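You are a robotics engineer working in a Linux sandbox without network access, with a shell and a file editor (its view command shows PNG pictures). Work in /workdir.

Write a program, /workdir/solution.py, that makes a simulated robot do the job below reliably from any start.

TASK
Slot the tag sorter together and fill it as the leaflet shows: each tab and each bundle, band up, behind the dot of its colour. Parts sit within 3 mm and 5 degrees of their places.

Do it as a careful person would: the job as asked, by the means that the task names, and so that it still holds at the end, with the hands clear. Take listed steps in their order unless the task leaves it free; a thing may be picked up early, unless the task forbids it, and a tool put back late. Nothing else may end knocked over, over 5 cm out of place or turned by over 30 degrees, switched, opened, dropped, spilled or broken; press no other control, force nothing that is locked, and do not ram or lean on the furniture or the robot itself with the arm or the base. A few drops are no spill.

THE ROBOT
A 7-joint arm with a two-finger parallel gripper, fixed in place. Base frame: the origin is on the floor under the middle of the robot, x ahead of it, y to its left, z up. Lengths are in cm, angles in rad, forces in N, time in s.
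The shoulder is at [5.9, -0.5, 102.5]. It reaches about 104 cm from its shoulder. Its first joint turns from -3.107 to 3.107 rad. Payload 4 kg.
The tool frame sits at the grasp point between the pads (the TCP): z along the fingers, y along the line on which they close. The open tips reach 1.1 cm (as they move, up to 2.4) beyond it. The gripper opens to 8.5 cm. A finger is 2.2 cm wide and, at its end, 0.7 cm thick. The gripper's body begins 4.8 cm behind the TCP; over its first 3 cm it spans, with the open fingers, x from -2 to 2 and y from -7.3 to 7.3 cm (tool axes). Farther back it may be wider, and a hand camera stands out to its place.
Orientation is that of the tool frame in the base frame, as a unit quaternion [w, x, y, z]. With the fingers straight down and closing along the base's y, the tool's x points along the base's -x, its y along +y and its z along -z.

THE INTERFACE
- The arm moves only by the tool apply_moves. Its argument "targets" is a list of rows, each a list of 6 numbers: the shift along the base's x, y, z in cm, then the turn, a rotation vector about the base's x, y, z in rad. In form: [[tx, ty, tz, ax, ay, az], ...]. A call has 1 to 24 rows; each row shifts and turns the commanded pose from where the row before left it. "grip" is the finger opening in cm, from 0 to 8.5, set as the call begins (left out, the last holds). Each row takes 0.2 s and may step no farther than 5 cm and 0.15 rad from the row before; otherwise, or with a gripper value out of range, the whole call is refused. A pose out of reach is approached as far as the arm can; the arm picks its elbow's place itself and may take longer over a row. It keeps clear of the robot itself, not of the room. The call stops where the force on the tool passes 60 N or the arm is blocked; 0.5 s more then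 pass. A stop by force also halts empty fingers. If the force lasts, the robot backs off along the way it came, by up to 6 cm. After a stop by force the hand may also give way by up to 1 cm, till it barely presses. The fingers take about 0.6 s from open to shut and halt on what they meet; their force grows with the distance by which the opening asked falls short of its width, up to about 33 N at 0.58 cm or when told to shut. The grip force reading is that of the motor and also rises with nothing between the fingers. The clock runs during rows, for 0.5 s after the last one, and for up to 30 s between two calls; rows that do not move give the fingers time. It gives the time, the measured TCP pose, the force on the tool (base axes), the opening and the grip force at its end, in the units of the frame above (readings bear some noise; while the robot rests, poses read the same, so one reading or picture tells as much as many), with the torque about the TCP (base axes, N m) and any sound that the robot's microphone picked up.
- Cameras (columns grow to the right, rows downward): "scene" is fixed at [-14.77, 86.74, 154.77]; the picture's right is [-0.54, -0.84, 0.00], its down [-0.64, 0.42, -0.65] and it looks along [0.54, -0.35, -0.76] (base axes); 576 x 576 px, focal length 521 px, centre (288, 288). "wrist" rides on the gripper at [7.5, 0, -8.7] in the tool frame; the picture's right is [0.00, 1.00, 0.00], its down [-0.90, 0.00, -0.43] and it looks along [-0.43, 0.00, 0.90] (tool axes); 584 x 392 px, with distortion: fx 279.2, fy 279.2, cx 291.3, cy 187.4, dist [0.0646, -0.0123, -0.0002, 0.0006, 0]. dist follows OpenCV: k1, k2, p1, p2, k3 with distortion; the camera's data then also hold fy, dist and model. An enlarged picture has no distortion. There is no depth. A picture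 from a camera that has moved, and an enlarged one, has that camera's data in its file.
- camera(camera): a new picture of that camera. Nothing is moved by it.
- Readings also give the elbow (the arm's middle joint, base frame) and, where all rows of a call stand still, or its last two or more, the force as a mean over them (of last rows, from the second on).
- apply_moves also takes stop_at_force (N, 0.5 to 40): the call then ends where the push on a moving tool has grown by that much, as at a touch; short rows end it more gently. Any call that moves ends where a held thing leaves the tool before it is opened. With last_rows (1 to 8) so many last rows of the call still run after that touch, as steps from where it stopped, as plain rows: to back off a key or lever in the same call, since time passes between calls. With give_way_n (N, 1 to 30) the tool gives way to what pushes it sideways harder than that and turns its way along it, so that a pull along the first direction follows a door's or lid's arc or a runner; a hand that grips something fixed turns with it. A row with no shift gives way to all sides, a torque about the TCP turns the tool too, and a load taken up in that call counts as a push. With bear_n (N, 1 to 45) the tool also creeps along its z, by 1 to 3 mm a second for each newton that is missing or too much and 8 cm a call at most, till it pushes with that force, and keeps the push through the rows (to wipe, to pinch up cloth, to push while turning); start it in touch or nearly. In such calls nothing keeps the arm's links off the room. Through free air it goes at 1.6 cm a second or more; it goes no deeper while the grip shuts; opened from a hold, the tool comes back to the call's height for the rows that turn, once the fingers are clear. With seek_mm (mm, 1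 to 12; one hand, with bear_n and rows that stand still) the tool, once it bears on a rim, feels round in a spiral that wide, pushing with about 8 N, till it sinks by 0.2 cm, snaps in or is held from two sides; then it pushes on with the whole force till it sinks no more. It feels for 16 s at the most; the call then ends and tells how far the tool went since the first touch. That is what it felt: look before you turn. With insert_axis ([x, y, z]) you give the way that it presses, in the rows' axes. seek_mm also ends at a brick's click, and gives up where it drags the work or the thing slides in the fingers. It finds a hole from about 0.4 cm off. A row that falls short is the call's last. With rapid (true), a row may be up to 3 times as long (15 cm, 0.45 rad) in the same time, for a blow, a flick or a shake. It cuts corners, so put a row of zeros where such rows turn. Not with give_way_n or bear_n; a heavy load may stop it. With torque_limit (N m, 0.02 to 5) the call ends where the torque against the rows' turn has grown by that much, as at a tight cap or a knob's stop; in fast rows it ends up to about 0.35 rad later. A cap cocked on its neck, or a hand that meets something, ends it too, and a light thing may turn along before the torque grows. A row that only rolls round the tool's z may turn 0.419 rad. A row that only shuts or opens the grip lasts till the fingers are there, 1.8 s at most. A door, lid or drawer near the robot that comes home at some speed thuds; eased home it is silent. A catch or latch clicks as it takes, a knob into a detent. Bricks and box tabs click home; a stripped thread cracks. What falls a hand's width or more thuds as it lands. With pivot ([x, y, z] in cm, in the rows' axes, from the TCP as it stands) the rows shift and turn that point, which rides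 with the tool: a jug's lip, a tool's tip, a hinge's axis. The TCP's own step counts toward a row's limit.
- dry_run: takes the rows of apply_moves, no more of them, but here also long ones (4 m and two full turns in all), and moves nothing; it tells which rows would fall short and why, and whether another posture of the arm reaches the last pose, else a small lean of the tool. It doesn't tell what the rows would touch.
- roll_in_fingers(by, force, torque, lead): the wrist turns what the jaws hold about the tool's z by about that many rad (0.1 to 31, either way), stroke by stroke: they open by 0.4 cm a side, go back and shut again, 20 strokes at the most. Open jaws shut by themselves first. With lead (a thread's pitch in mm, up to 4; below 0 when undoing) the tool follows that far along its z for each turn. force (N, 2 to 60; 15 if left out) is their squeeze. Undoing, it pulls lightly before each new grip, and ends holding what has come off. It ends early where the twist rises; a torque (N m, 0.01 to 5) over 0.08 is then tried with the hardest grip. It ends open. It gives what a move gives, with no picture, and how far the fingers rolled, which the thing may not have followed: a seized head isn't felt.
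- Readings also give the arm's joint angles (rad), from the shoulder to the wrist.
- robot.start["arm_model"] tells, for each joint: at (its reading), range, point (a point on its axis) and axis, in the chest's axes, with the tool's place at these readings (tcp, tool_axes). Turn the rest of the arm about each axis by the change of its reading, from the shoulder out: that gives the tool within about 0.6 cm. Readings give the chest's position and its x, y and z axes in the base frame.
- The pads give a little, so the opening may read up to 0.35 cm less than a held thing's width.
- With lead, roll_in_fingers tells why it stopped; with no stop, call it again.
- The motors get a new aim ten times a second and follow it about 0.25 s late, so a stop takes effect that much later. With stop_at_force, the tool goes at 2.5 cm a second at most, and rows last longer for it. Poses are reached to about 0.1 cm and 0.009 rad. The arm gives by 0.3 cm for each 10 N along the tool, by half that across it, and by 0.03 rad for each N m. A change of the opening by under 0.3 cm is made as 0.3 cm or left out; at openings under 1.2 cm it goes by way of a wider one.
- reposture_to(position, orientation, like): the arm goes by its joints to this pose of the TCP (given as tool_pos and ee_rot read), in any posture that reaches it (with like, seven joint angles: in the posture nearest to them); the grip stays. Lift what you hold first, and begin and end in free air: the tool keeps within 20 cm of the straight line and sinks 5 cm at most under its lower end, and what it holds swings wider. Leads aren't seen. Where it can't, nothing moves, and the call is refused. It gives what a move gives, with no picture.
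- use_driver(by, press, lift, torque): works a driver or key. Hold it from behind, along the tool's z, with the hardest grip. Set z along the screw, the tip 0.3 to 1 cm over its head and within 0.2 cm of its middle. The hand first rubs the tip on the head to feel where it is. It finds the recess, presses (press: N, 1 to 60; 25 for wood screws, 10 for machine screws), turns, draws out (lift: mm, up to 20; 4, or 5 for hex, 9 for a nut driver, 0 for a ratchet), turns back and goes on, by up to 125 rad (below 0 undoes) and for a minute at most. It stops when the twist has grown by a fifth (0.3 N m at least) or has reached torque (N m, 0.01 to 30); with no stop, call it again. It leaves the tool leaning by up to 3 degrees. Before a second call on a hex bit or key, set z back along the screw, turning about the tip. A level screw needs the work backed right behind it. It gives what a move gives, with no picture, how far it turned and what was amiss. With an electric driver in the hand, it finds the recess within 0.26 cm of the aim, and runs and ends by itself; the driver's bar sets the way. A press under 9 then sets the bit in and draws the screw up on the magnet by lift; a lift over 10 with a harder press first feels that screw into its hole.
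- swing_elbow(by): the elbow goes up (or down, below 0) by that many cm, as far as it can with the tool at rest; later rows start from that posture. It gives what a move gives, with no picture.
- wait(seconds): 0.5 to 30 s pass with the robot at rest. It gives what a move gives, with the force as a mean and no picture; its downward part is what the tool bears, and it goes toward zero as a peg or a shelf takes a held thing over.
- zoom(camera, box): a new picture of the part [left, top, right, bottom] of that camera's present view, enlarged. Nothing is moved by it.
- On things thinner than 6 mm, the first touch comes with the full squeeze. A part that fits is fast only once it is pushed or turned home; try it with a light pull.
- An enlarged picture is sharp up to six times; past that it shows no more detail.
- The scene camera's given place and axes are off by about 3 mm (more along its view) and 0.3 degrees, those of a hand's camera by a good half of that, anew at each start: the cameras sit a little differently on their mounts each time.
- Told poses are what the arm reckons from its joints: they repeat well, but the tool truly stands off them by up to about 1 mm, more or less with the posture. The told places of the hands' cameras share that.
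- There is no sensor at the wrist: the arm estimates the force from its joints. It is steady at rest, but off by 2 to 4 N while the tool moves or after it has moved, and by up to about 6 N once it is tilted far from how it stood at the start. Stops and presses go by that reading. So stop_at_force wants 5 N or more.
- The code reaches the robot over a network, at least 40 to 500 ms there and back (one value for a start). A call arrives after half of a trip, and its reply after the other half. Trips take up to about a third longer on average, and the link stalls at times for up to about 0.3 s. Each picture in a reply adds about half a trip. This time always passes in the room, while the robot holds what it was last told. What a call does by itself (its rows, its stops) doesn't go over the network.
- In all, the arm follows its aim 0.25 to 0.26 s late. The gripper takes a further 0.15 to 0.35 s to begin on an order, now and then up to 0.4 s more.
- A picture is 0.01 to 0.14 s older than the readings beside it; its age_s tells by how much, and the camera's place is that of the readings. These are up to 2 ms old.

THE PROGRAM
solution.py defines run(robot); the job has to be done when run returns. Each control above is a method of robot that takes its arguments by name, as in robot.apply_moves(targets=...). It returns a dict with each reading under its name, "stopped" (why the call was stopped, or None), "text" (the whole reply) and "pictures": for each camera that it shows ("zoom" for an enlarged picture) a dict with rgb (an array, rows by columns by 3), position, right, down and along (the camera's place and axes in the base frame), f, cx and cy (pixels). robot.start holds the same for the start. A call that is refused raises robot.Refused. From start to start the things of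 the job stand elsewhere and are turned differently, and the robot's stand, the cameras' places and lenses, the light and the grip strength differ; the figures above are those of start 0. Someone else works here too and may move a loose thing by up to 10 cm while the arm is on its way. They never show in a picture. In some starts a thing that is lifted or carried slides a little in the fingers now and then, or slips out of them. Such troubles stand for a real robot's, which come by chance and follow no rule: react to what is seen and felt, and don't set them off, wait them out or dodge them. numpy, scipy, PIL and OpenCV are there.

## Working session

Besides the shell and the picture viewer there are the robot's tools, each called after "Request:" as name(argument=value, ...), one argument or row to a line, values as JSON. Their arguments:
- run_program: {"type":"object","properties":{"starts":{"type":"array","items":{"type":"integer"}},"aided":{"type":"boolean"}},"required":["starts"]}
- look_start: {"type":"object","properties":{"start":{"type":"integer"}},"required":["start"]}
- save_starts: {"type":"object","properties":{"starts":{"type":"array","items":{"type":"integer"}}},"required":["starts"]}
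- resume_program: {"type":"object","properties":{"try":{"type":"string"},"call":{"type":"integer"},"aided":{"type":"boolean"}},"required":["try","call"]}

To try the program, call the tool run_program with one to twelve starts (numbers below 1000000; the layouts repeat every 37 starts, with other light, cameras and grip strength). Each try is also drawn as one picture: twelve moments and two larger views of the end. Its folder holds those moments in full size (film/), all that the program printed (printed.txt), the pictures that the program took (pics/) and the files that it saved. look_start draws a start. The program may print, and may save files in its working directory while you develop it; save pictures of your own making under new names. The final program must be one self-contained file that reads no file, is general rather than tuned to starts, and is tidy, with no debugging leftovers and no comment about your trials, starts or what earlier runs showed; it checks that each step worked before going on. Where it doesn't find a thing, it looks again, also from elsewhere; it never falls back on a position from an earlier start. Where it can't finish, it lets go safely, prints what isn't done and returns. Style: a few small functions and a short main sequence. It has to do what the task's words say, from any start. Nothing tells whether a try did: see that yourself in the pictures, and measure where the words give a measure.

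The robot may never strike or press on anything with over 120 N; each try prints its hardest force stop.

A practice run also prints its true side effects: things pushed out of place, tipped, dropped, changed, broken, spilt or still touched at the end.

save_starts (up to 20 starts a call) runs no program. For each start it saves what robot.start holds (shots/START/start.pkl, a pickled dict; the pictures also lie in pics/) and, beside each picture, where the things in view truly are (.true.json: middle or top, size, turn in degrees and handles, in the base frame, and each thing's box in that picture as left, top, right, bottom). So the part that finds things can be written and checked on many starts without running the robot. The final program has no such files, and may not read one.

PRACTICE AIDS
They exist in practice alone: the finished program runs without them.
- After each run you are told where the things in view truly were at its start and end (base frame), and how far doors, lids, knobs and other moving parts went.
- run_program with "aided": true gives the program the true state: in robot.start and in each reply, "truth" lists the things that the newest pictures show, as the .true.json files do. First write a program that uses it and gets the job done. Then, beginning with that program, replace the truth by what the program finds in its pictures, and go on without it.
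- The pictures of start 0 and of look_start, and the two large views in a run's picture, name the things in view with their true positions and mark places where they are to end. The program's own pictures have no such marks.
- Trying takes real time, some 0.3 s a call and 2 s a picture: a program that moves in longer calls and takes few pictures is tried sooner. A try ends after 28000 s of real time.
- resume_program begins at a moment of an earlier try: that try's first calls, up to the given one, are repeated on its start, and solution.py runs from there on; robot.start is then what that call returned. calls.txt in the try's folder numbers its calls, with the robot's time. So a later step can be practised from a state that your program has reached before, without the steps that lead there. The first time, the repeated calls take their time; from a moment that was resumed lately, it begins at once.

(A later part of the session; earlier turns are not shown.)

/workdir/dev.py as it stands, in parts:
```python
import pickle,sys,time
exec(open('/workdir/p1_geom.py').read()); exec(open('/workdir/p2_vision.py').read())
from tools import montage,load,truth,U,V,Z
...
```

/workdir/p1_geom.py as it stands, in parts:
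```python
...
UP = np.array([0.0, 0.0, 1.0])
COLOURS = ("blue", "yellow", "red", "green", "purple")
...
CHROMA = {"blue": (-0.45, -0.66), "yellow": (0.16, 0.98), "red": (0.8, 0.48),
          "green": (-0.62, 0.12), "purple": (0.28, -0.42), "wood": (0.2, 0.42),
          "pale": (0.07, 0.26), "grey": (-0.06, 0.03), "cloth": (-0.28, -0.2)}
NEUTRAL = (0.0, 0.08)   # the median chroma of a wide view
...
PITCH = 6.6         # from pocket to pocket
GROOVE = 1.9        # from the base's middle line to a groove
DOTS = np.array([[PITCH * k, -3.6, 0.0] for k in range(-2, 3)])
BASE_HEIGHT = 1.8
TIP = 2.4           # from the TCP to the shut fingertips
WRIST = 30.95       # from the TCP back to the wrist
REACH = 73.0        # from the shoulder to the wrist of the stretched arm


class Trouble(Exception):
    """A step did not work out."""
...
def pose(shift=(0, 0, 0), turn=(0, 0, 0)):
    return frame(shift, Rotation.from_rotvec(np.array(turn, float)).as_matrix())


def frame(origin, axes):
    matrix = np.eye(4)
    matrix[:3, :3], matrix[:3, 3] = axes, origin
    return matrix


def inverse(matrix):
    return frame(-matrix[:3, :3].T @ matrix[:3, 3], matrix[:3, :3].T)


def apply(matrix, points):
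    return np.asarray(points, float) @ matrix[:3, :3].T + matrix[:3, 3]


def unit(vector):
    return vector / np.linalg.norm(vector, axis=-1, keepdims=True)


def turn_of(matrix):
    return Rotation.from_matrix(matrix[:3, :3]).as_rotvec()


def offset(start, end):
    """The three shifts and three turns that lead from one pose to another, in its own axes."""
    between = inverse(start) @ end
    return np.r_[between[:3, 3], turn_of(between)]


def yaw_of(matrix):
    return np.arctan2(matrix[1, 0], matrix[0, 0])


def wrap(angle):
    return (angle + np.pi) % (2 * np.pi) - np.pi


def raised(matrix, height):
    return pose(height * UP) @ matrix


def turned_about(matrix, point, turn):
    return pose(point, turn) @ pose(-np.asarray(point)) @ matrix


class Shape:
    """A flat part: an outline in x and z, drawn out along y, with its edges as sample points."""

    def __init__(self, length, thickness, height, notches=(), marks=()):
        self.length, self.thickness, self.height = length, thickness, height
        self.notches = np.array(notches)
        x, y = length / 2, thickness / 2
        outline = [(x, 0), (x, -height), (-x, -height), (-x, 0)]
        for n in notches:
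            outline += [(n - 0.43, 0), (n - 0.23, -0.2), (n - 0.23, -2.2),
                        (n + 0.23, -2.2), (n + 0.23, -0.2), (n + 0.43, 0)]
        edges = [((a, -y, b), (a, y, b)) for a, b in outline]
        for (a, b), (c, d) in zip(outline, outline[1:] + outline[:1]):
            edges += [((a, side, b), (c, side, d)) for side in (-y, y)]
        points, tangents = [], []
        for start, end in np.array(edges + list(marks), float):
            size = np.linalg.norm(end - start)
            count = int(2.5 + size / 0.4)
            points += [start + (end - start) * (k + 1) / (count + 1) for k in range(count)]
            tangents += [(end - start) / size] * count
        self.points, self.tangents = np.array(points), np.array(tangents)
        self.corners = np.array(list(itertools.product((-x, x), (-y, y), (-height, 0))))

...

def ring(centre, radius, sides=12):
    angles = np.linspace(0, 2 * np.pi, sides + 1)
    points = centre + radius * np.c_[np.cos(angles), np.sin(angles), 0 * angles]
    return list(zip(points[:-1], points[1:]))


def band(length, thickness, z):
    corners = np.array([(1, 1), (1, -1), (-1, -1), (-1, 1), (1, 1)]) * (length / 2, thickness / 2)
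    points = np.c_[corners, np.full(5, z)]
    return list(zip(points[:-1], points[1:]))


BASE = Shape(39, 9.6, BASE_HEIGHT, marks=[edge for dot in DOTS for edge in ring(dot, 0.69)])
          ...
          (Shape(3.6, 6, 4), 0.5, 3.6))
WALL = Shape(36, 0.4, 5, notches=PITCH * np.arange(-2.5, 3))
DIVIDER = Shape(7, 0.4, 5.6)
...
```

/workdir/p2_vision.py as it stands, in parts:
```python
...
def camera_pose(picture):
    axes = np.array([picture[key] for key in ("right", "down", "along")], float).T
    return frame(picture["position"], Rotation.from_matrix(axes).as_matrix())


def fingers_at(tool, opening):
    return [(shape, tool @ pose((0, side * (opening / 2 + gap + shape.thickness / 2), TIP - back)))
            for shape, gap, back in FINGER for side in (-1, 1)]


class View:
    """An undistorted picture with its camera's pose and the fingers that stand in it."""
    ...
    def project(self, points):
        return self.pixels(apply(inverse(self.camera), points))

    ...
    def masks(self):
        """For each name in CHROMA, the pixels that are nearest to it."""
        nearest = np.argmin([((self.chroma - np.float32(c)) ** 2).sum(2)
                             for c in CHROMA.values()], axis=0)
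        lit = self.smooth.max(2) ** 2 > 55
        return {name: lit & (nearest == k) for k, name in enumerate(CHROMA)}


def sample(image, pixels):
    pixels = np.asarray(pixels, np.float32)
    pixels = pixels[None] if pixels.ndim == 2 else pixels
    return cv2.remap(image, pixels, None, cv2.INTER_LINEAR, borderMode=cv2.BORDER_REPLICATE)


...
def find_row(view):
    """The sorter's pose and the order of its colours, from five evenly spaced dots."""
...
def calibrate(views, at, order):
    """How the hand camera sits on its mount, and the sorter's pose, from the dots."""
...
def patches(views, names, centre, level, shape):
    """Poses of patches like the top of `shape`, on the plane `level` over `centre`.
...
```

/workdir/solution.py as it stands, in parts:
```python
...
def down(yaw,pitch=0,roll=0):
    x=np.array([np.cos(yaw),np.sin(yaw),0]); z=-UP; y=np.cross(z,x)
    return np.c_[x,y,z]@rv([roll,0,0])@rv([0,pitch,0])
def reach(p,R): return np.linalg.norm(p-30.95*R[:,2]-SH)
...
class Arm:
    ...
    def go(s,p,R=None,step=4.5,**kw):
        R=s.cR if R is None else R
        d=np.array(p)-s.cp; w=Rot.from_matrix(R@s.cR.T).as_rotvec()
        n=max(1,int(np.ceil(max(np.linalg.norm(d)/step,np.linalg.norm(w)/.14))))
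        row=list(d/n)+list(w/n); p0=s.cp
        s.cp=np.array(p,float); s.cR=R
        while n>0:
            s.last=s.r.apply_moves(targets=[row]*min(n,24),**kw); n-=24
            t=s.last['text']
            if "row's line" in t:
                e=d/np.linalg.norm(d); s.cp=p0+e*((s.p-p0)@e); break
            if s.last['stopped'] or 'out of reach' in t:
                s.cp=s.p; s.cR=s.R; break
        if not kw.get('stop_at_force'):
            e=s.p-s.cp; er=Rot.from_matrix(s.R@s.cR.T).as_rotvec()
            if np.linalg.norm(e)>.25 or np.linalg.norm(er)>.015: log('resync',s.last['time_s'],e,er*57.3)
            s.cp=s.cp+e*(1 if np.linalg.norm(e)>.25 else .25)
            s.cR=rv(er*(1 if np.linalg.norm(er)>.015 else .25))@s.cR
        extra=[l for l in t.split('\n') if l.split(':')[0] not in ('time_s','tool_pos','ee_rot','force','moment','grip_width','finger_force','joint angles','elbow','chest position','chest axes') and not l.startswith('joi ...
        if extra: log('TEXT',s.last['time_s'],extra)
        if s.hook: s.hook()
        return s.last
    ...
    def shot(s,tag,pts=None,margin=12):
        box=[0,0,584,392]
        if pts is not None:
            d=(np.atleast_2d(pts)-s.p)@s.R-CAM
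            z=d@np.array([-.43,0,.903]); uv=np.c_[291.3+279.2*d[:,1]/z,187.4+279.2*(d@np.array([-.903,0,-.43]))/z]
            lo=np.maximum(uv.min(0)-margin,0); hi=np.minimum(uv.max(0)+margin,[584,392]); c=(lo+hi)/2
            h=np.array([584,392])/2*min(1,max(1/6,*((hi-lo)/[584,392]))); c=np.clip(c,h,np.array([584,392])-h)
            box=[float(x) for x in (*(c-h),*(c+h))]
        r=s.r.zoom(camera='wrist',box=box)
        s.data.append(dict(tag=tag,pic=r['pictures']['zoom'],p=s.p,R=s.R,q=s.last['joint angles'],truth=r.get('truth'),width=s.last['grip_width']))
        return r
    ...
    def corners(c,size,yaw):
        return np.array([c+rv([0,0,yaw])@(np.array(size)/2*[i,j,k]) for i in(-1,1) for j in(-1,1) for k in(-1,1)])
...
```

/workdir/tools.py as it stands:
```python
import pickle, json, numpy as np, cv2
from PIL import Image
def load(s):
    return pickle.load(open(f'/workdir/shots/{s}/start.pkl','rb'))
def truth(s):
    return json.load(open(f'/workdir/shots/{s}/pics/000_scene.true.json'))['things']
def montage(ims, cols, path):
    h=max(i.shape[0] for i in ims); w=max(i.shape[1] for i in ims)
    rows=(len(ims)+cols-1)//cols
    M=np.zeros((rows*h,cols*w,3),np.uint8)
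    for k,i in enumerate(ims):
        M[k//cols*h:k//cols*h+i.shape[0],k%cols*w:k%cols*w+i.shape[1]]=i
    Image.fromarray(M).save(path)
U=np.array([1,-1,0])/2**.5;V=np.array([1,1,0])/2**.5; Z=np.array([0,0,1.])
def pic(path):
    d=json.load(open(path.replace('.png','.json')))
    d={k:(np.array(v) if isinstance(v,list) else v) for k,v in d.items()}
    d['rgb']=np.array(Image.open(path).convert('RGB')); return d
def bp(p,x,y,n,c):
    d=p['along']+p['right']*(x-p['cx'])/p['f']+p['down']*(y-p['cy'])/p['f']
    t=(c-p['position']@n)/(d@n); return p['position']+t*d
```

```bash
cd /workdir && sed -i 's/"pale": (0.07, 0.26), "grey": (-0.06, 0.03)/"pale": (0.08, 0.29), "grey": (-0.05, 0.06)/' p1_geom.py && python3 - <<'E'
s=open('/workdir/p1_geom.py').read()
s=s.replace('''REACH = 73.0        # from the shoulder to the wrist of the stretched arm
''','''REACH = 73.2        # from the shoulder to the wrist of the stretched arm
EASY_REACH = 72.0
''')
s=s.replace('''class Shape:
''','''HERE = np.eye(4)
DOWNWARD = pose(turn=(np.pi, 0, 0))
MOUNT = frame((7.5, 0, -8.7), [[0, -0.9028, -0.43], [1, 0, 0], [0, -0.43, 0.9028]])
CLEAR_RAY = unit(np.array([0, -0.26, 1]))   # of the hand camera: well clear of the fingers


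class Shape:
''',1)
s=s.replace('''        self.corners = ''','''        self.foot = np.array([0, 0, -height])
        self.corners = ''')
s=s.replace('''

def ring(''','''
    def distance(self, at, points):
        """How near the points come to this shape, standing at `at`."""
        local = apply(inverse(at), points)
        return np.linalg.norm(local - np.clip(local, *self.corners[[0, -1]]), axis=1).min()


def ring(''')
a=s.index('WALL = Shape')
s=s[:a]+'''

@dataclass(frozen=True)
class Kind:
    name: str
    shape: Shape
    depth: float        # how far down it the fingertips go
    opening: float      # of the fingers, round it
    entry: float        # how far it goes into its seat
    nudges: tuple       # shifts in its x and y to try when it jams


WALL = Kind("wall", Shape(36, 0.4, 5, notches=PITCH * np.arange(-2.5, 3)), 2.2, 2.0, 0.8,
            ((0, 0.1), (0, -0.1), (0.15, 0), (-0.15, 0)))
DIVIDER = Kind("divider", Shape(7, 0.4, 5.6), 1.9, 2.0, 4.2,
               ((0.12, 0), (-0.12, 0), (0.24, 0.1), (-0.24, -0.1), (0, 0.2), (0, -0.2)))
TAB = Kind("tab", Shape(3, 0.84, 3.2, marks=[((x, -0.22, -1.8), (x, 0.22, -1.8))
                                             for x in (-1.5, 1.5)]), 1.25, 2.2, 1.4,
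           ((0, 0.1), (0, -0.1), (0, 0.2), (0, -0.2)))
BUNDLE = Kind("bundle", Shape(5.5, 2, 9, marks=band(5.5, 2, -1.5)), 2.2, 3.4, 6.0,
              ((0.25, 0), (-0.25, 0), (0, 0.3), (0, -0.3)))


@dataclass(eq=False)
class Part:
    kind: Kind
    place: np.ndarray       # where it belongs, in the sorter's frame
    colour: str = ""
    at: np.ndarray = None   # where it was last seen
    seated: bool = False

    def __str__(self):
        return f"{self.colour} {self.kind.name}".strip()


def leaflet(order):
    """The parts and their places, step by step, for dots in this order of colours."""
    pockets = list(zip(DOTS[:, 0], order))
    return [[Part(WALL, pose((0, y, 4.2))) for y in (-GROOVE, GROOVE)],
            [Part(DIVIDER, pose((x, 0, 5.6), np.pi / 2 * UP)) for x in WALL.shape.notches],
            [Part(TAB, pose((x, -GROOVE, 6.0)), colour) for x, colour in pockets],
            [Part(BUNDLE, pose((x, 0, 9.0)), colour) for x, colour in pockets]]

'''
open('/workdir/p1_geom.py','w').write(s)
E
cat > p3_arm.py <<'E'

# ----------------------------------------------------------------- the arm

class Arm:
    """Moves the tool to poses and takes pictures with the hand camera."""

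    def __init__(self, robot):
        self.robot, self.reading = robot, robot.start
        self.aim = self.tool        # the commanded pose, which the rows start from
        self.shoulder = np.add(robot.start["chest position"], robot.start["arm_model"]["point"][1])
        self.lens = robot.start["pictures"]["wrist"]
        self.mount, self.cast = MOUNT, None
        self.load, self.hold = None, None   # the held shape and its pose in the tool's frame

    @property
    def tool(self):
        axes = Rotation.from_quat(np.roll(self.reading["ee_rot"], -1)).as_matrix()
        return frame(self.reading["tool_pos"], axes)

    @property
    def lowest(self):
        """The held part's foot, or else the fingertips, in the tool's frame."""
        return apply(self.hold, self.load.foot) if self.load else TIP * UP

    def azimuth(self, point):
        return np.arctan2(*(point - self.shoulder)[1::-1])

    def stretch(self, tool):
        return np.linalg.norm(apply(tool, -WRIST * UP) - self.shoulder)

    def leaned(self, tool, limit=EASY_REACH, about=None):
        """The pose, leaned towards the robot as far as it takes to reach it."""
        about = apply(tool, self.lowest) if about is None else about
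        axis = unit(np.cross(about - self.shoulder, UP))
        for _ in range(240):
            if self.stretch(tool) <= limit:
                return tool
            tool = turned_about(tool, about, 0.004 * axis)
        raise Trouble("out of reach")

    def path_to(self, goal, step):
        """Poses from the aim to `goal` that take the lowest point along a straight line."""
        start, end = apply(self.aim, self.lowest), apply(goal, self.lowest)
        turn = turn_of(goal @ inverse(self.aim))
        count = int(max(np.linalg.norm(end - start) / step, np.linalg.norm(turn) / 0.12)) + 1
        return [self.aim] + [
            self.leaned(pose(share * (end - start)) @ turned_about(self.aim, start, share * turn), REACH)
            for share in np.arange(1, count + 1) / count]

    def run_rows(self, path, **options):
        """Sends the path. Tells whether the tool went all the way."""
        rows = [[*(b - a)[:3, 3], *turn_of(b @ inverse(a))] for a, b in zip(path, path[1:])]
        for first in range(0, len(rows), 24):
            self.reading = self.robot.apply_moves(
                targets=np.array(rows[first:first + 24]).tolist(), **options)
            if self.reading["stopped"] or "out of reach" in self.reading["text"]:
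                self.aim = self.tool
                return False
        error = offset(path[-1], self.tool)
        drifted = np.linalg.norm(error[:3]) > 0.25 or np.linalg.norm(error[3:]) > 0.015
        self.aim = self.tool if drifted else path[-1] @ pose(error[:3] / 4, error[3:] / 4)
        return True

    def check_hold(self):
        if self.load and self.reading["grip_width"] < self.load.thickness - 0.25:
            self.load = None
            raise Trouble("it slipped out of the fingers")

    def move(self, goal, step=3.3, **options):
        """Goes to `goal` through free air."""
        for _ in range(3):
            arrived = self.run_rows(self.path_to(goal, step), **options)
            self.check_hold()
            if arrived:
                return
            if self.reading["stopped"] and "left the tool" not in self.reading["stopped"]:
                raise Trouble(f"the arm was stopped: {self.reading['stopped']}")
        raise Trouble("the arm does not get there")

    def feel(self, goal, force, step=0.45):
        """Goes slowly towards `goal`. Tells whether it touched something on the way."""
        arrived = self.run_rows(self.path_to(goal, step), stop_at_force=force)
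        self.check_hold()
        return not arrived

    def trim(self, goal):
        """Takes out what the last move to `goal` has missed it by."""
        for _ in range(2):
            error = offset(self.tool, goal)
            if np.abs(error[:2]).max() < 0.06 and np.abs(error[3:]).max() < 0.005:
                return
            self.aim = self.tool
            self.move(goal)

    def grip(self, opening):
        self.reading = self.robot.apply_moves(targets=[[0.0] * 6], grip=opening)

    def look(self, points=None):
        """A view of the hand camera, enlarged round `points` if there are any."""
        size = np.array(self.lens["rgb"].shape[1::-1], float)
        middle, half = size / 2, size / 2
        if points is not None:
            local = apply(inverse(self.tool @ self.mount), points)
            pixels = (self.lens["cx"], self.lens["cy"]) + self.lens["f"] * local[:, :2] / local[:, 2:]
            low, high = np.clip([pixels.min(0) - 30, pixels.max(0) + 30], 0, size)
            half = half * max(1 / 3, *((high - low) / size))
            middle = np.clip((low + high) / 2, half, size - half)
        self.reading = self.robot.zoom(camera="wrist", box=np.r_[middle - half, middle + half].tolist())
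        fingers = fingers_at(self.tool, self.reading["grip_width"])
        return View(self.reading["pictures"]["zoom"], self.tool @ self.mount, fingers, self.cast)

    def viewpoint(self, target, yaw, distance, tilt=(0, 0, 0), floor=0):
        """A tool pose that shows `target`, turned by `tilt` from upright, and stays over `floor`."""
        upright = pose(turn=yaw * UP) @ DOWNWARD
        for back in np.arange(distance, distance + 30):
            tool = pose(target - apply(upright @ self.mount, back * CLEAR_RAY)) @ upright
            tool = self.leaned(turned_about(tool, target, tilt), about=target)
            if apply(tool, self.lowest)[2] >= floor:
                break
        return tool

E
cat > p4_job.py <<'E'

# ----------------------------------------------------------------- the job

class Job:
    """What is known of the sorter and its parts, and the steps that put them together."""

    def __init__(self, robot):
        self.robot, self.arm = robot, Arm(robot)
        self.sorter, self.order, self.steps = None, None, []

    @property
    def parts(self):
        return [part for step in self.steps for part in step]

    @property
    def overhead(self):
        """A height that is clear of all parts, wherever they stand."""
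        return self.sorter[2, 3] + BUNDLE.shape.height + 1.5

    @property
    def ahead(self):
        return self.arm.azimuth(self.sorter[:3, 3])

    def facing(self, at):
        """The pose of a part, or that turned half round, as the wrist can best take it."""
        behind = abs(wrap(yaw_of(at) - self.ahead - np.pi / 6)) > np.pi / 2
        return at @ pose(turn=np.pi * behind * UP)

    def goal(self, part):
        return self.facing(self.sorter @ part.place)

    def solids(self, but=()):
        """The base and the parts with a known place, as (shape, pose)."""
        return [(BASE, self.sorter)] + [
            (part.kind.shape, self.goal(part) if part.seated else part.at) for part in self.parts
            if part not in but and (part.seated or part.at is not None)]

    def rise(self, height):
        """Lifts the lowest point of the hand, or of what it holds, straight up to `height`."""
        missing = height - apply(self.arm.aim, self.arm.lowest)[2]
        if missing > 0.3:
            self.arm.move(self.arm.leaned(raised(self.arm.aim, missing)))

    def view(self, target, yaw, distance, tilt=(0, 0, 0), points=None):
        floor = self.overhead + (6 if self.arm.load else 0)
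        self.rise(floor)
        self.arm.move(self.arm.viewpoint(target, yaw, distance, tilt, floor))
        return self.arm.look(points)

    # -- finding the sorter

    def lookouts(self):
        """Wide views from the hand: first where the base is thought to be, then all round."""
        arm = self.arm
        picture = self.robot.camera(camera="scene")["pictures"]["scene"]
        hint = find_row(View(picture, camera_pose(picture)))
        level = apply(arm.tool, arm.lowest)[2]
        for at in (hint and hint[0], self.sorter):
            if at is not None:
                target = apply(at, DOTS[2])
                arm.move(arm.viewpoint(target, arm.azimuth(target), 34, 0.25 * at[:3, 0], level - 5))
                yield arm.look()
        first = arm.azimuth(arm.tool[:3, 3])
        for azimuth in first + 0.6 * np.array([0, -1, -2, -3, -2, -1, 0, 1, 2, 3]):
            if abs(azimuth) < 2.4:
                post = pose((*arm.shoulder[:2], level + 6), azimuth * UP)
                arm.move(post @ pose((45, 0, 0), (0, -0.5, 0)) @ DOWNWARD)
                yield arm.look()

    def find_sorter(self):
        """Finds the base by its dots; returns the view that showed it."""
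        for view in self.lookouts():
            found = find_row(view)
            if found:
                at, self.order = found
                if self.sorter is not None:     # it still lies at the same height
                    eye = view.camera[:3, 3]
                    at[:3, 3] = eye + (at[:3, 3] - eye) * (self.sorter[2, 3] - eye[2]) / (at[2, 3] - eye[2])
                self.sorter = at
                return view
        raise Trouble("the base is not to be found")

    def prepare(self):
        """Finds the sorter, measures the hand camera against its dots and looks for the parts."""
        arm = self.arm
        twist = arm.reading["joint angles"][6]
        for _ in range(2):
            arm.move(turned_about(arm.aim, arm.aim[:3, 3], -twist / 2 * UP), grip=TAB.opening)
        views = [self.find_sorter()]
        wood = views[0].project(apply(self.sorter, DOTS * (1, 0, 0)))
        arm.cast = views[0].cast + np.median(sample(views[0].chroma, wood)[0], 0) - CHROMA["wood"]
        self.steps = leaflet(self.order)
        middle, along = apply(self.sorter, DOTS[2]), self.sorter[:3, 0]
        for turn, distance, tilt in ((-1, 34, 0), (-1, 22, 0.3), (0, 22, -0.15), (1, 22, 0.3), (1, 34, 0)):
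            views.append(self.view(middle, self.ahead + turn * np.pi / 2, distance, tilt * along,
                                   apply(self.sorter, DOTS)))
        wide = self.survey_views()
        fix, self.sorter = calibrate(views + wide, self.sorter, self.order)
        arm.mount = arm.mount @ fix
        for view in wide:
            view.camera = view.camera @ fix
        self.find_parts(wide)

    def track(self, views, held=()):
        """Measures the sorter anew. Tells whether it is still about where it was."""
        walls = [part for part in self.steps[0] if part.seated]
        pieces = [(BASE, HERE)] + [(WALL.shape, part.place) for part in walls]
        at, quality = fit(pieces, self.sorter, views, (0.5, 0.5, 0, 0, 0, 0.012),
                          (0.3, 0.3, 0.001, 1e-4, 1e-4, 0.006), [*self.solids(walls)[1:], *held])
        if quality > 0.6:
            self.sorter = at
        return quality > 0.6

    def regain(self):
        """Finds the sorter again after it has been moved."""
        self.rise(self.overhead + 10)
        self.track([self.find_sorter()])
        if not self.track([self.view(self.sorter[:3, 3], self.ahead, 24, 0.4 * self.sorter[:3, 0])]):
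            raise Trouble("the sorter does not look as it should")

    # -- finding the parts

    def survey_views(self, shift=0):
        places = [(x, -5) for x in (-35, -12, 12, 35)] + [(x, 7) for x in (30, 10, -10, -30)]
        return [self.view(apply(self.sorter, (x, y + np.sign(y) * shift, 0)), self.ahead, 32 + shift,
                          -y / 32 * self.sorter[:3, 0]) for x, y in places]

    def find_parts(self, views):
        """Gives each loose part the place where the views show it standing, if they do."""
        for part in self.parts:
            part.at = None
        for kind in (BUNDLE, WALL, DIVIDER, TAB):
            loose = [part for part in self.parts if part.kind is kind and not part.seated]
            for colour in dict.fromkeys(part.colour for part in loose):
                wanted = [part for part in loose if part.colour == colour]
                found = self.candidates(views, kind, colour)[:len(wanted)]
                found.sort(key=lambda at: np.linalg.norm(at[:3, 3] - self.arm.shoulder))
                for part, at in zip(wanted, found):
                    part.at = self.facing(at)

    def candidates(self, views, kind, colour):
        """Poses where something like this part stands, the likeliest first."""
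        shape, solids, found = kind.shape, self.solids(), []
        rail = 0.25 * (kind is TAB)     # a tab stands on the mat or sits on a rail
        names = [colour] if colour else ["wood", "pale", *COLOURS]
        for guess in patches(views, names, self.sorter, shape.height - BASE_HEIGHT + rail, shape):
            if all(other.distance(at, [apply(guess, shape.foot / 2)]) > 0.6 for other, at in solids):
                at, quality = fit([(shape, HERE)], guess, views, (0.9, 0.7, rail, 0, 0, 0.6 / shape.length),
                                  (1, 1, 0.02 + rail, 0.005, 0.005, 0.3), solids, self.sorter[2, 3] - 0.5)
                if quality > 0.76:
                    found.append((quality, at))
                    solids.append((shape, at))
        return [at for _, at in sorted(found, key=lambda item: -item[0])]

    def measure(self, part, guess, rise=0.3):
        """The part's pose from two close views, or None if it is not near `guess`."""
        shape, top = part.kind.shape, guess[:3, 3]
        towards = guess[:3, 0] * np.sign(np.cross(guess[:3, 0], UP) @ (self.arm.shoulder - top))
        upright = self.arm.viewpoint(top, yaw_of(guess), 18, floor=self.overhead)
        lean = max(upright[:3, 2] @ np.cross(UP, towards), 0)
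        points = apply(guess, np.clip(shape.corners, -9, 9))
        views = [self.view(top, yaw_of(guess), 18, tilt * towards, points) for tilt in (lean + 0.35, 0)]
        rest = self.solids([part]), self.sorter[2, 3] - 0.5
        at, _ = fit([(shape, HERE)], guess, views, (0.7, 0.6, rise, 0, 0, 0.4 / shape.length),
                    (1, 1, 1, 0.02, 0.01, 0.3), *rest)
        at, quality = fit([(shape, HERE)], at, views, (0.08, 0.08, 0.08, 0.1, 0.3 / shape.length, 0),
                          (0.2, 0.2, 0.2, 0.06, 0.02, 0.05), *rest)
        return at if quality > 0.68 and self.has_colour(part, at, views[-1]) else None

    def has_colour(self, part, at, view):
        top = apply(at, np.outer(np.linspace(-1, 1, 9), (1.2, 0, 0)))
        names = [part.colour] if part.colour else ["wood", "pale"]
        mask = np.float32(sum(view.masks[name] for name in names))
        return sample(mask, view.project(top)).mean() > 0.3

    def locate(self, part):
        """Measures the part where it was last seen; failing that, looks for it everywhere."""
        for shift in (None, 0, 5):
            if shift is not None:
                self.find_parts(self.survey_views(shift))
            if part.at is not None:
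                part.at = self.measure(part, part.at)
            if part.at is not None:
                return
        raise Trouble("it is not to be found standing anywhere")

    # -- moving a part

    def plan_grasp(self, part):
        """The pose to tip the part to, and its pose in the tool's frame, so that all is in reach."""
        kind, plans = part.kind, []
        foot = apply(part.at, kind.shape.foot + 0.6 * UP)
        lean = np.arcsin(part.at[2, 1])
        entry = raised(self.goal(part), kind.entry + 0.6)
        for roll, pitch in itertools.product(np.arange(-6, 6.5, 0.5), range(-28, 29, 2)):
            tipped = turned_about(part.at, foot, (np.radians(roll) - lean) * part.at[:3, 0])
            grasp = pose(-kind.depth * UP, (0, np.radians(pitch), 0)) @ DOWNWARD @ pose(-TIP * UP)
            stretch = max(self.arm.stretch(at @ grasp) for at in (tipped @ pose(2 * UP), entry))
            cost = (3 * abs(roll) + 0.15 * abs(pitch) + 4 * max(stretch - EASY_REACH, 0)
                    + 100 * max(stretch - REACH + 0.1, 0))
            plans.append((cost, tipped, inverse(grasp)))
        return min(plans, key=lambda plan: plan[0])[1:]

    def finger_room(self, part):
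        """How near the open fingers would come to other things when they take the part."""
        tool = part.at @ pose(-part.kind.depth * UP) @ DOWNWARD @ pose(-TIP * UP)
        points = np.vstack([apply(at, shape.points)
                            for shape, at in fingers_at(tool, part.kind.opening)[:4]])
        return min(shape.distance(at, points) for shape, at in self.solids([part]))

    def take(self, part):
        arm, kind = self.arm, part.kind
        tipped, hold = self.plan_grasp(part)
        tool = tipped @ inverse(hold)
        arm.move(arm.leaned(raised(tool, self.overhead - tipped[2, 3] + kind.depth)), grip=kind.opening)
        arm.move(tipped @ pose((kind.depth + 1) * UP) @ inverse(hold))
        if arm.feel(tool, 10) and arm.tool[2, 3] > tool[2, 3] + 0.3:
            raise Trouble("the fingers met something on their way round it")
        arm.grip(0)
        if abs(arm.reading["grip_width"] - kind.shape.thickness) > 0.25:
            raise Trouble("the fingers did not close on its faces")
        x, _, z, _, pitch, _ = offset(arm.tool @ hold, tipped)
        arm.load, arm.hold = kind.shape, hold @ pose((x, 0, z), (0, pitch, 0))
        arm.move(tipped @ pose(2 * UP) @ inverse(hold), step=0.6)

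    def carry(self, part, goal):
        """Takes the held part to above `goal`, higher than all that stands along the way."""
        arm, shape = self.arm, part.kind.shape
        way = np.linspace(apply(arm.tool, arm.lowest), goal[:3, 3], 30)
        height = 2 + max(at[2, 3] for other, at in self.solids([part])
                         if other.distance(at, way * (1, 1, 0) + at[2, 3] * UP) < shape.length / 2 + 3)
        self.rise(height)
        above = raised(goal, height + shape.height - goal[2, 3])
        arm.move(arm.leaned(above @ inverse(arm.hold)))

    def see_hold(self, view, loose):
        """Measures how the part sits in the fingers, as it may have slid down."""
        arm = self.arm
        at, quality = fit([(arm.load, HERE)], arm.tool @ arm.hold @ pose(-0.5 * UP), [view],
                          (0.25, 0.1, 1.0, 0, 0.03 * loose, 0),
                          (0.08, 0.1, 1.0, 0.004, 0.004 + 0.02 * loose, 0.006))
        if quality > 0.6:
            arm.hold = inverse(arm.tool) @ at

    def line_up(self, part, nudge, loose):
        """Brings the held part to just over its seat and looks at both; returns the seat."""
        arm = self.arm
        for _ in range(3):
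            arm.feel(raised(self.goal(part), part.kind.entry + 1.6) @ inverse(arm.hold), 8)
            view = arm.look()
            self.see_hold(view, loose)
            if self.track([view], [(arm.load, arm.tool @ arm.hold)]):
                seat = self.goal(part) @ pose((*nudge, 0))
                over = raised(seat, part.kind.entry + 0.5 + 0.5 * loose) @ inverse(arm.hold)
                arm.feel(over, 8)
                arm.trim(arm.leaned(over, REACH))
                return seat
            self.regain()
            self.carry(part, self.goal(part))
        raise Trouble("its seat does not look as it should")

    def push_home(self, seat):
        """Lowers the held part into `seat`. Tells whether it went all the way."""
        arm = self.arm
        for force in (12, 22):
            arm.feel(raised(seat, -0.8) @ inverse(arm.hold), force, step=0.35)
            if (arm.tool @ arm.hold)[2, 3] < seat[2, 3] + 0.25:
                return True
        return False

    def let_go(self, part):
        arm = self.arm
        if arm.load:
            part.at, arm.load = arm.tool @ arm.hold, None
        arm.grip(part.kind.opening)
        arm.move(raised(arm.aim, part.kind.depth + 0.8), step=1.2)

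    def insert(self, part):
        """Seats the held part, shifting it a little after each jam."""
        for attempt, nudge in enumerate([(0, 0), (0, 0), *part.kind.nudges]):
            if self.push_home(self.line_up(part, nudge, attempt > 0)):
                return
        raise Trouble("it jams in its seat")

    def put_back(self, part, source):
        """Stands the held part where it was taken from."""
        self.carry(part, source)
        self.arm.feel(raised(source, -0.5) @ inverse(self.arm.hold), 10)

    # -- checking

    def sits(self, part, at):
        error = offset(self.goal(part), at)
        return np.linalg.norm(error[:3]) < 0.28 and np.linalg.norm(error[3:]) < 0.06

    def confirm(self, part, views):
        """Sees whether the part is in its place, with a closer look if the views leave a doubt."""
        goal = self.goal(part)
        at, quality = fit([(part.kind.shape, HERE)], goal, views, (0.3, 0.3, 0, 0, 0, 0),
                          (0.3, 0.3, 0.02, 0.01, 0.005, 0.03), self.solids([part]))
        if quality < 0.7 or np.linalg.norm(offset(goal, at)[:3]) > 0.18:
            at = self.measure(part, goal)
            if at is None:
                at = self.measure(part, raised(goal, part.kind.entry / 2), part.kind.entry / 2 + 0.3)
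        part.at, part.seated = at, at is not None and self.sits(part, at)

    def inspect(self, part):
        yaw, tilt = yaw_of(self.goal(part)), 0.4 * self.sorter[:3, 0]
        views = [self.view(self.goal(part)[:3, 3] - 2 * UP, yaw, 20, tilt)]
        if not self.track(views, [(part.kind.shape, self.goal(part))]):
            self.regain()
        self.confirm(part, views)

    def inspect_all(self):
        views = [self.view(apply(self.sorter, (x, 0, 4)), self.ahead, 26, tilt * self.sorter[:3, 0])
                 for x, tilt in ((-11, 0.45), (0, 0.45), (11, 0.45), (11, 0), (0, 0), (-11, 0))]
        if not self.track(views):
            self.regain()
        for part in self.parts:
            self.confirm(part, views)

    # -- the steps

    def install(self, part):
        """One try at taking the part to its place."""
        source = None
        try:
            self.locate(part)
            if self.sits(part, part.at):
                part.seated = True
                return
            source = part.at
            self.take(part)
            part.at = None
            self.carry(part, self.goal(part))
            self.insert(part)
            self.let_go(part)
            self.inspect(part)
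        except Trouble as trouble:
            print(f"{part}: {trouble}")
            if self.arm.load:
                self.put_back(part, source)
            part.at = source
            self.let_go(part)

    def do_step(self, step):
        """Seats all parts of one step of the leaflet: free ones first, and near ones first."""
        tries = dict.fromkeys(step, 0)

        def turn(part):
            if part.at is None:
                return tries[part], 1, 0
            distance = np.linalg.norm(part.at[:3, 3] - self.arm.shoulder)
            return tries[part] // 2, -min(self.finger_room(part), 0.3), distance

        while not all(part.seated for part in step):
            part = min((part for part in step if not part.seated), key=turn)
            tries[part] += 1
            if tries[part] > 5:
                raise Trouble(f"gave up on the {part}")
            self.install(part)

    def withdraw(self):
        """Leaves the hand empty, above the work and back from it."""
        if self.arm.load:
            self.arm.feel(raised(self.arm.aim, -20), 8)
            self.arm.load = None
            self.arm.grip(BUNDLE.opening)
        if self.sorter is not None:
            self.rise(self.overhead + 8)


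def run(robot):
    job = Job(robot)
    try:
        job.prepare()
        for _ in range(3):
            for step in job.steps:
                job.do_step(step)
            job.inspect_all()
            if all(part.seated for part in job.parts):
                break
    except (Trouble, robot.Refused) as trouble:
        print(f"Stopped: {trouble}")
    job.withdraw()
    missing = [str(part) for part in job.parts if not part.seated] if job.parts else ["anything"]
    print(f"Not in place: {', '.join(missing)}" if missing else "The sorter is built and filled.")
E
cat > dev_tail.py <<'E'


# ======================= DEV LOGGING (not in the final program)
import pickle, functools, traceback, time as _t
np.set_printoptions(precision=2, suppress=True, linewidth=200)
_LOG = open('log.txt', 'w'); _D = []; _J = [None]; _stack = []
def _log(*a):
    print('%6.1f' % _J[0].arm.reading['time_s'] if _J[0] else '', ' ' * len(_stack), *a, file=_LOG, flush=True)
def _d6(a, b):
    o = offset(a, b); return np.r_[o[:3], np.degrees(o[3:])]
def _wrap(cls, name, after=None, before=False):
    f = getattr(cls, name)
    @functools.wraps(f)
    def g(self, *a, **k):
        if before: _log(name.upper(), *[x for x in a if isinstance(x, Part)])
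        _stack.append(name)
        try: r = f(self, *a, **k)
        finally: _stack.pop()
        if after: after(self, r, *a, **k)
        return r
    setattr(cls, name, g)
_init = Job.__init__
def _i(self, robot): _init(self, robot); _J[0] = self
Job.__init__ = _i
_zoom = [None]
def _look(self, v, *a):
    r = self.reading; p = dict(r['pictures']['zoom']); p['rgb'] = cv2.imencode('.png', np.asarray(p['rgb']))[1]; j = _J[0]
    _D.append(dict(tag='/'.join(_stack), pic=p, tool=self.tool, mount=self.mount, cast=v.cast, width=r['grip_width'], truth=r.get('truth'), t=r['time_s'],
                   hold=self.hold if self.load else None, sorter=j.sorter, parts=[(str(q), q.at, q.seated) for q in j.parts]))
_wrap(Arm, 'look', _look)
_fit = fit
def fit(pieces, start, views, span, spread, *a, **k):
    at, q = _fit(pieces, start, views, span, spread, *a, **k)
    if 'candidates' not in _stack: _log('fit', _stack[-1], 'pic', len(_D) - 1, _d6(start, at), 'q %.2f' % q)
    return at, q
def _rows(self, ok, path, **o):
    r = self.reading
    if not ok or np.abs(offset(path[-1], self.tool)[:3]).max() > .2:
        t = [l for l in r['text'].split('\n') if 'reach' in l]
        _log('rows', _stack[-2:], str(r['stopped'])[:40], t[0][:90] if t else '', 'left', _d6(self.tool, path[-1])[:3], 'F', r['force'], 'w', r['grip_width'])
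_wrap(Arm, 'run_rows', _rows)
_wrap(Arm, 'trim', lambda s, r, goal: _log('trim', _d6(goal, s.tool)))
def _truth(self):
    T = self.reading.get('truth')
    if not T or not self.load: return ''
    at = self.tool @ self.hold; c = apply(at, self.load.foot / 2)
    x = min((x for x in T if 'centre' in x), key=lambda x: np.linalg.norm(x['centre'] - c))
    return ('truth', x['name'], (x['centre'] - c) @ at[:3, :3], x.get('tilt'))
def _push(self, ok, seat): _log('push', ok, _d6(seat, self.arm.tool @ self.arm.hold), *_truth(self.arm))
_wrap(Job, 'push_home', _push)
_wrap(Job, 'see_hold', lambda s, r, *a: _log('hold', *_truth(s.arm)) if _truth(s.arm) else None)
_wrap(Job, 'take', lambda s, r, p: _log('took', 'w', s.arm.reading['grip_width'], 'pitch %.0f' % np.degrees(np.arcsin(s.arm.hold[0, 2])), 'roll %.1f' % np.degrees(np.arcsin(s.arm.tool[2, 1])), *_truth(s.arm)))
_wrap(Job, 'prepare', lambda s, r: _log('mount', _d6(MOUNT, s.arm.mount), 'sorter', s.sorter[:3, 3], '%.2f' % np.degrees(yaw_of(s.sorter)), s.order, 'cast', s.arm.cast))
_wrap(Job, 'find_parts', lambda s, r, v: _log('found', *['%s(%.1f,%.1f,%.1f)' % (str(p)[:3], *offset(s.sorter, p.at)[:3]) if p.at is not None else 'NO ' + str(p) for p in s.parts if not p.seated]))
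_wrap(Job, 'confirm', lambda s, r, p, v: None if p.seated else _log('NOT SEATED', p, None if p.at is None else _d6(s.goal(p), p.at)))
for _n in ('install', 'regain', 'put_back', 'inspect_all', 'survey_views', 'find_sorter'): _wrap(Job, _n, before=True)
for _n in ('measure', 'track', 'candidates', 'carry', 'line_up', 'let_go', 'inspect'): _wrap(Job, _n)
for _n in ('move', 'feel'): _wrap(Arm, _n)
_print = print
def print(*a, **k):
    _print(*a, **k)
    if 'file' not in k: _log('PRINT', *a)
_run = run
def run(robot):
    t = _t.process_time()
    try: _run(robot)
    except Exception: _log(traceback.format_exc()); raise
    finally:
        _log('cpu %.0f s, %d pictures' % (_t.process_time() - t, len(_D))); pickle.dump(_D, open('data.pkl', 'wb'))
E
cat > build.sh <<'E'
#!/bin/sh
cd /workdir
cat p1_geom.py p2_vision.py p3_arm.py p4_job.py > solution.py
[ "$1" = dev ] && cat dev_tail.py >> solution.py
python3 -c "import ast;ast.parse(open('solution.py').read())" && wc -l solution.py
E
chmod +x build.sh; ./build.sh dev
cat > tmp/t13.py <<'E'
import sys; sys.path.insert(0,'/workdir')
from tools import *
exec(''.join(open(f'/workdir/{f}').read() for f in ('p1_geom.py','p2_vision.py','p3_arm.py','p4_job.py')))
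np.set_printoptions(precision=2,suppress=True,linewidth=170)
class R: pass
M=[];J=[]
for s in range(37):
    r=R(); r.start=load(s); j=Job(r); M.append(offset(MOUNT,inverse(j.arm.tool)@camera_pose(r.start['pictures']['wrist'])))
    J.append((r.start['joint angles'][6], wrap(np.pi-j.arm.azimuth(j.arm.tool[:3,3]))))
    if s not in (0,1,4,8,9,18,24,26,35): continue
    w=np.mean([x['centre'] for x in truth(s) if x['name']=='long wall'],0)-10*V; w[2]=76.4
    j.sorter=pose(w,-np.pi/4*UP); j.steps=leaflet(list(COLOURS)); out=[]
    src=[(0,8,3.2),(0,12,3.2)]+[(u,v,3.8) for v in (-9.5,-5.1,-.7) for u in (-24.75,-33.45)]+[(u,-9.5,1.8) for u in (6.5,-13,13,-6.5,0)]+[(33.8,-3.9,7.2),(33.8,1.7,7.2),(33.8,-9.5,7.2),(25.2,-3.9,7.2),(25.2,-9.5,7.2)]
    for p,x in zip(j.parts,src):
        p.at=j.facing(j.sorter@pose(x)); t,h=j.plan_grasp(p)
        out.append('%.0f/%.0f/%.1f'%(np.degrees(np.arcsin(h[0,2])),np.degrees(np.arcsin(t[2,1])),max(j.arm.stretch(t@pose(2*UP)@inverse(h)),j.arm.stretch(raised(j.goal(p),p.kind.entry+.6)@inverse(h)))))
    print(s,(w@U).round(),(w@V).round(),*[o for k,o in enumerate(out) if k in (0,1,2,3,6,7,8,10,13,14,15,17)])
print(np.abs(M).max(0)); J=np.array(J); print(J.min(0),J.max(0),np.abs(wrap(J[:,0]-J[:,1])).max())
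E
python3 tmp/t13.py
```

```text
1066 solution.py
0 -4.0 62.0 0/0/67.5 0/0/71.4 0/0/65.1 0/0/65.0 0/0/67.1 0/0/71.8 0/0/61.8 0/0/58.6 0/0/65.3 0/0/66.7 0/0/62.3 0/0/62.0
1 -4.0 67.0 0/0/72.0 8/-4/72.9 0/0/69.3 0/0/68.6 0/0/71.2 12/0/71.9 0/0/66.1 0/0/63.0 0/0/69.5 0/0/70.8 0/0/66.6 0/0/66.3
4 -4.0 67.0 0/0/71.6 8/-3/72.9 0/0/69.0 0/0/68.3 0/0/70.8 12/0/71.6 0/0/65.7 0/0/62.7 0/0/69.2 0/0/70.5 0/0/66.3 0/0/66.0
8 1.0 67.0 0/0/72.1 0/-4/73.1 0/0/68.0 0/0/66.4 0/0/69.3 6/0/71.5 0/0/65.0 0/0/63.0 0/0/68.5 -6/0/71.9 0/0/66.6 0/0/67.3
9 -9.0 67.0 8/0/71.9 18/-3/73.1 0/0/71.2 0/0/71.7 6/0/71.9 20/0/72.0 0/0/67.8 0/0/63.8 0/0/71.2 0/0/69.1 0/0/67.4 0/0/66.0
18 -8.0 67.0 10/0/72.0 16/-4/73.0 0/0/71.3 0/0/71.8 6/0/72.0 22/0/71.5 0/0/67.9 0/0/64.0 0/0/71.3 0/0/69.3 0/0/67.5 0/0/66.2
24 1.0 67.0 0/0/71.2 0/-3/72.9 0/0/67.3 0/0/65.6 0/0/68.6 2/0/72.0 0/0/64.2 0/0/62.2 0/0/67.7 -2/0/72.0 0/0/65.8 0/0/66.5
26 -9.0 67.0 4/0/72.0 18/-3/73.1 0/0/70.9 0/0/71.4 6/0/71.5 20/0/71.6 0/0/67.5 0/0/63.5 0/0/70.8 0/0/68.8 0/0/67.0 0/0/65.7
35 -4.0 67.0 0/0/71.6 12/-3/73.1 0/0/68.9 0/0/68.2 0/0/70.8 12/0/71.5 0/0/65.7 0/0/62.6 0/0/69.1 0/0/70.5 0/0/66.2 0/0/65.9
[0.22 0.24 0.29 0.   0.   0.  ]
[ 1.11 -3.12] [2.66 3.14] 0.6449424602598262
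```

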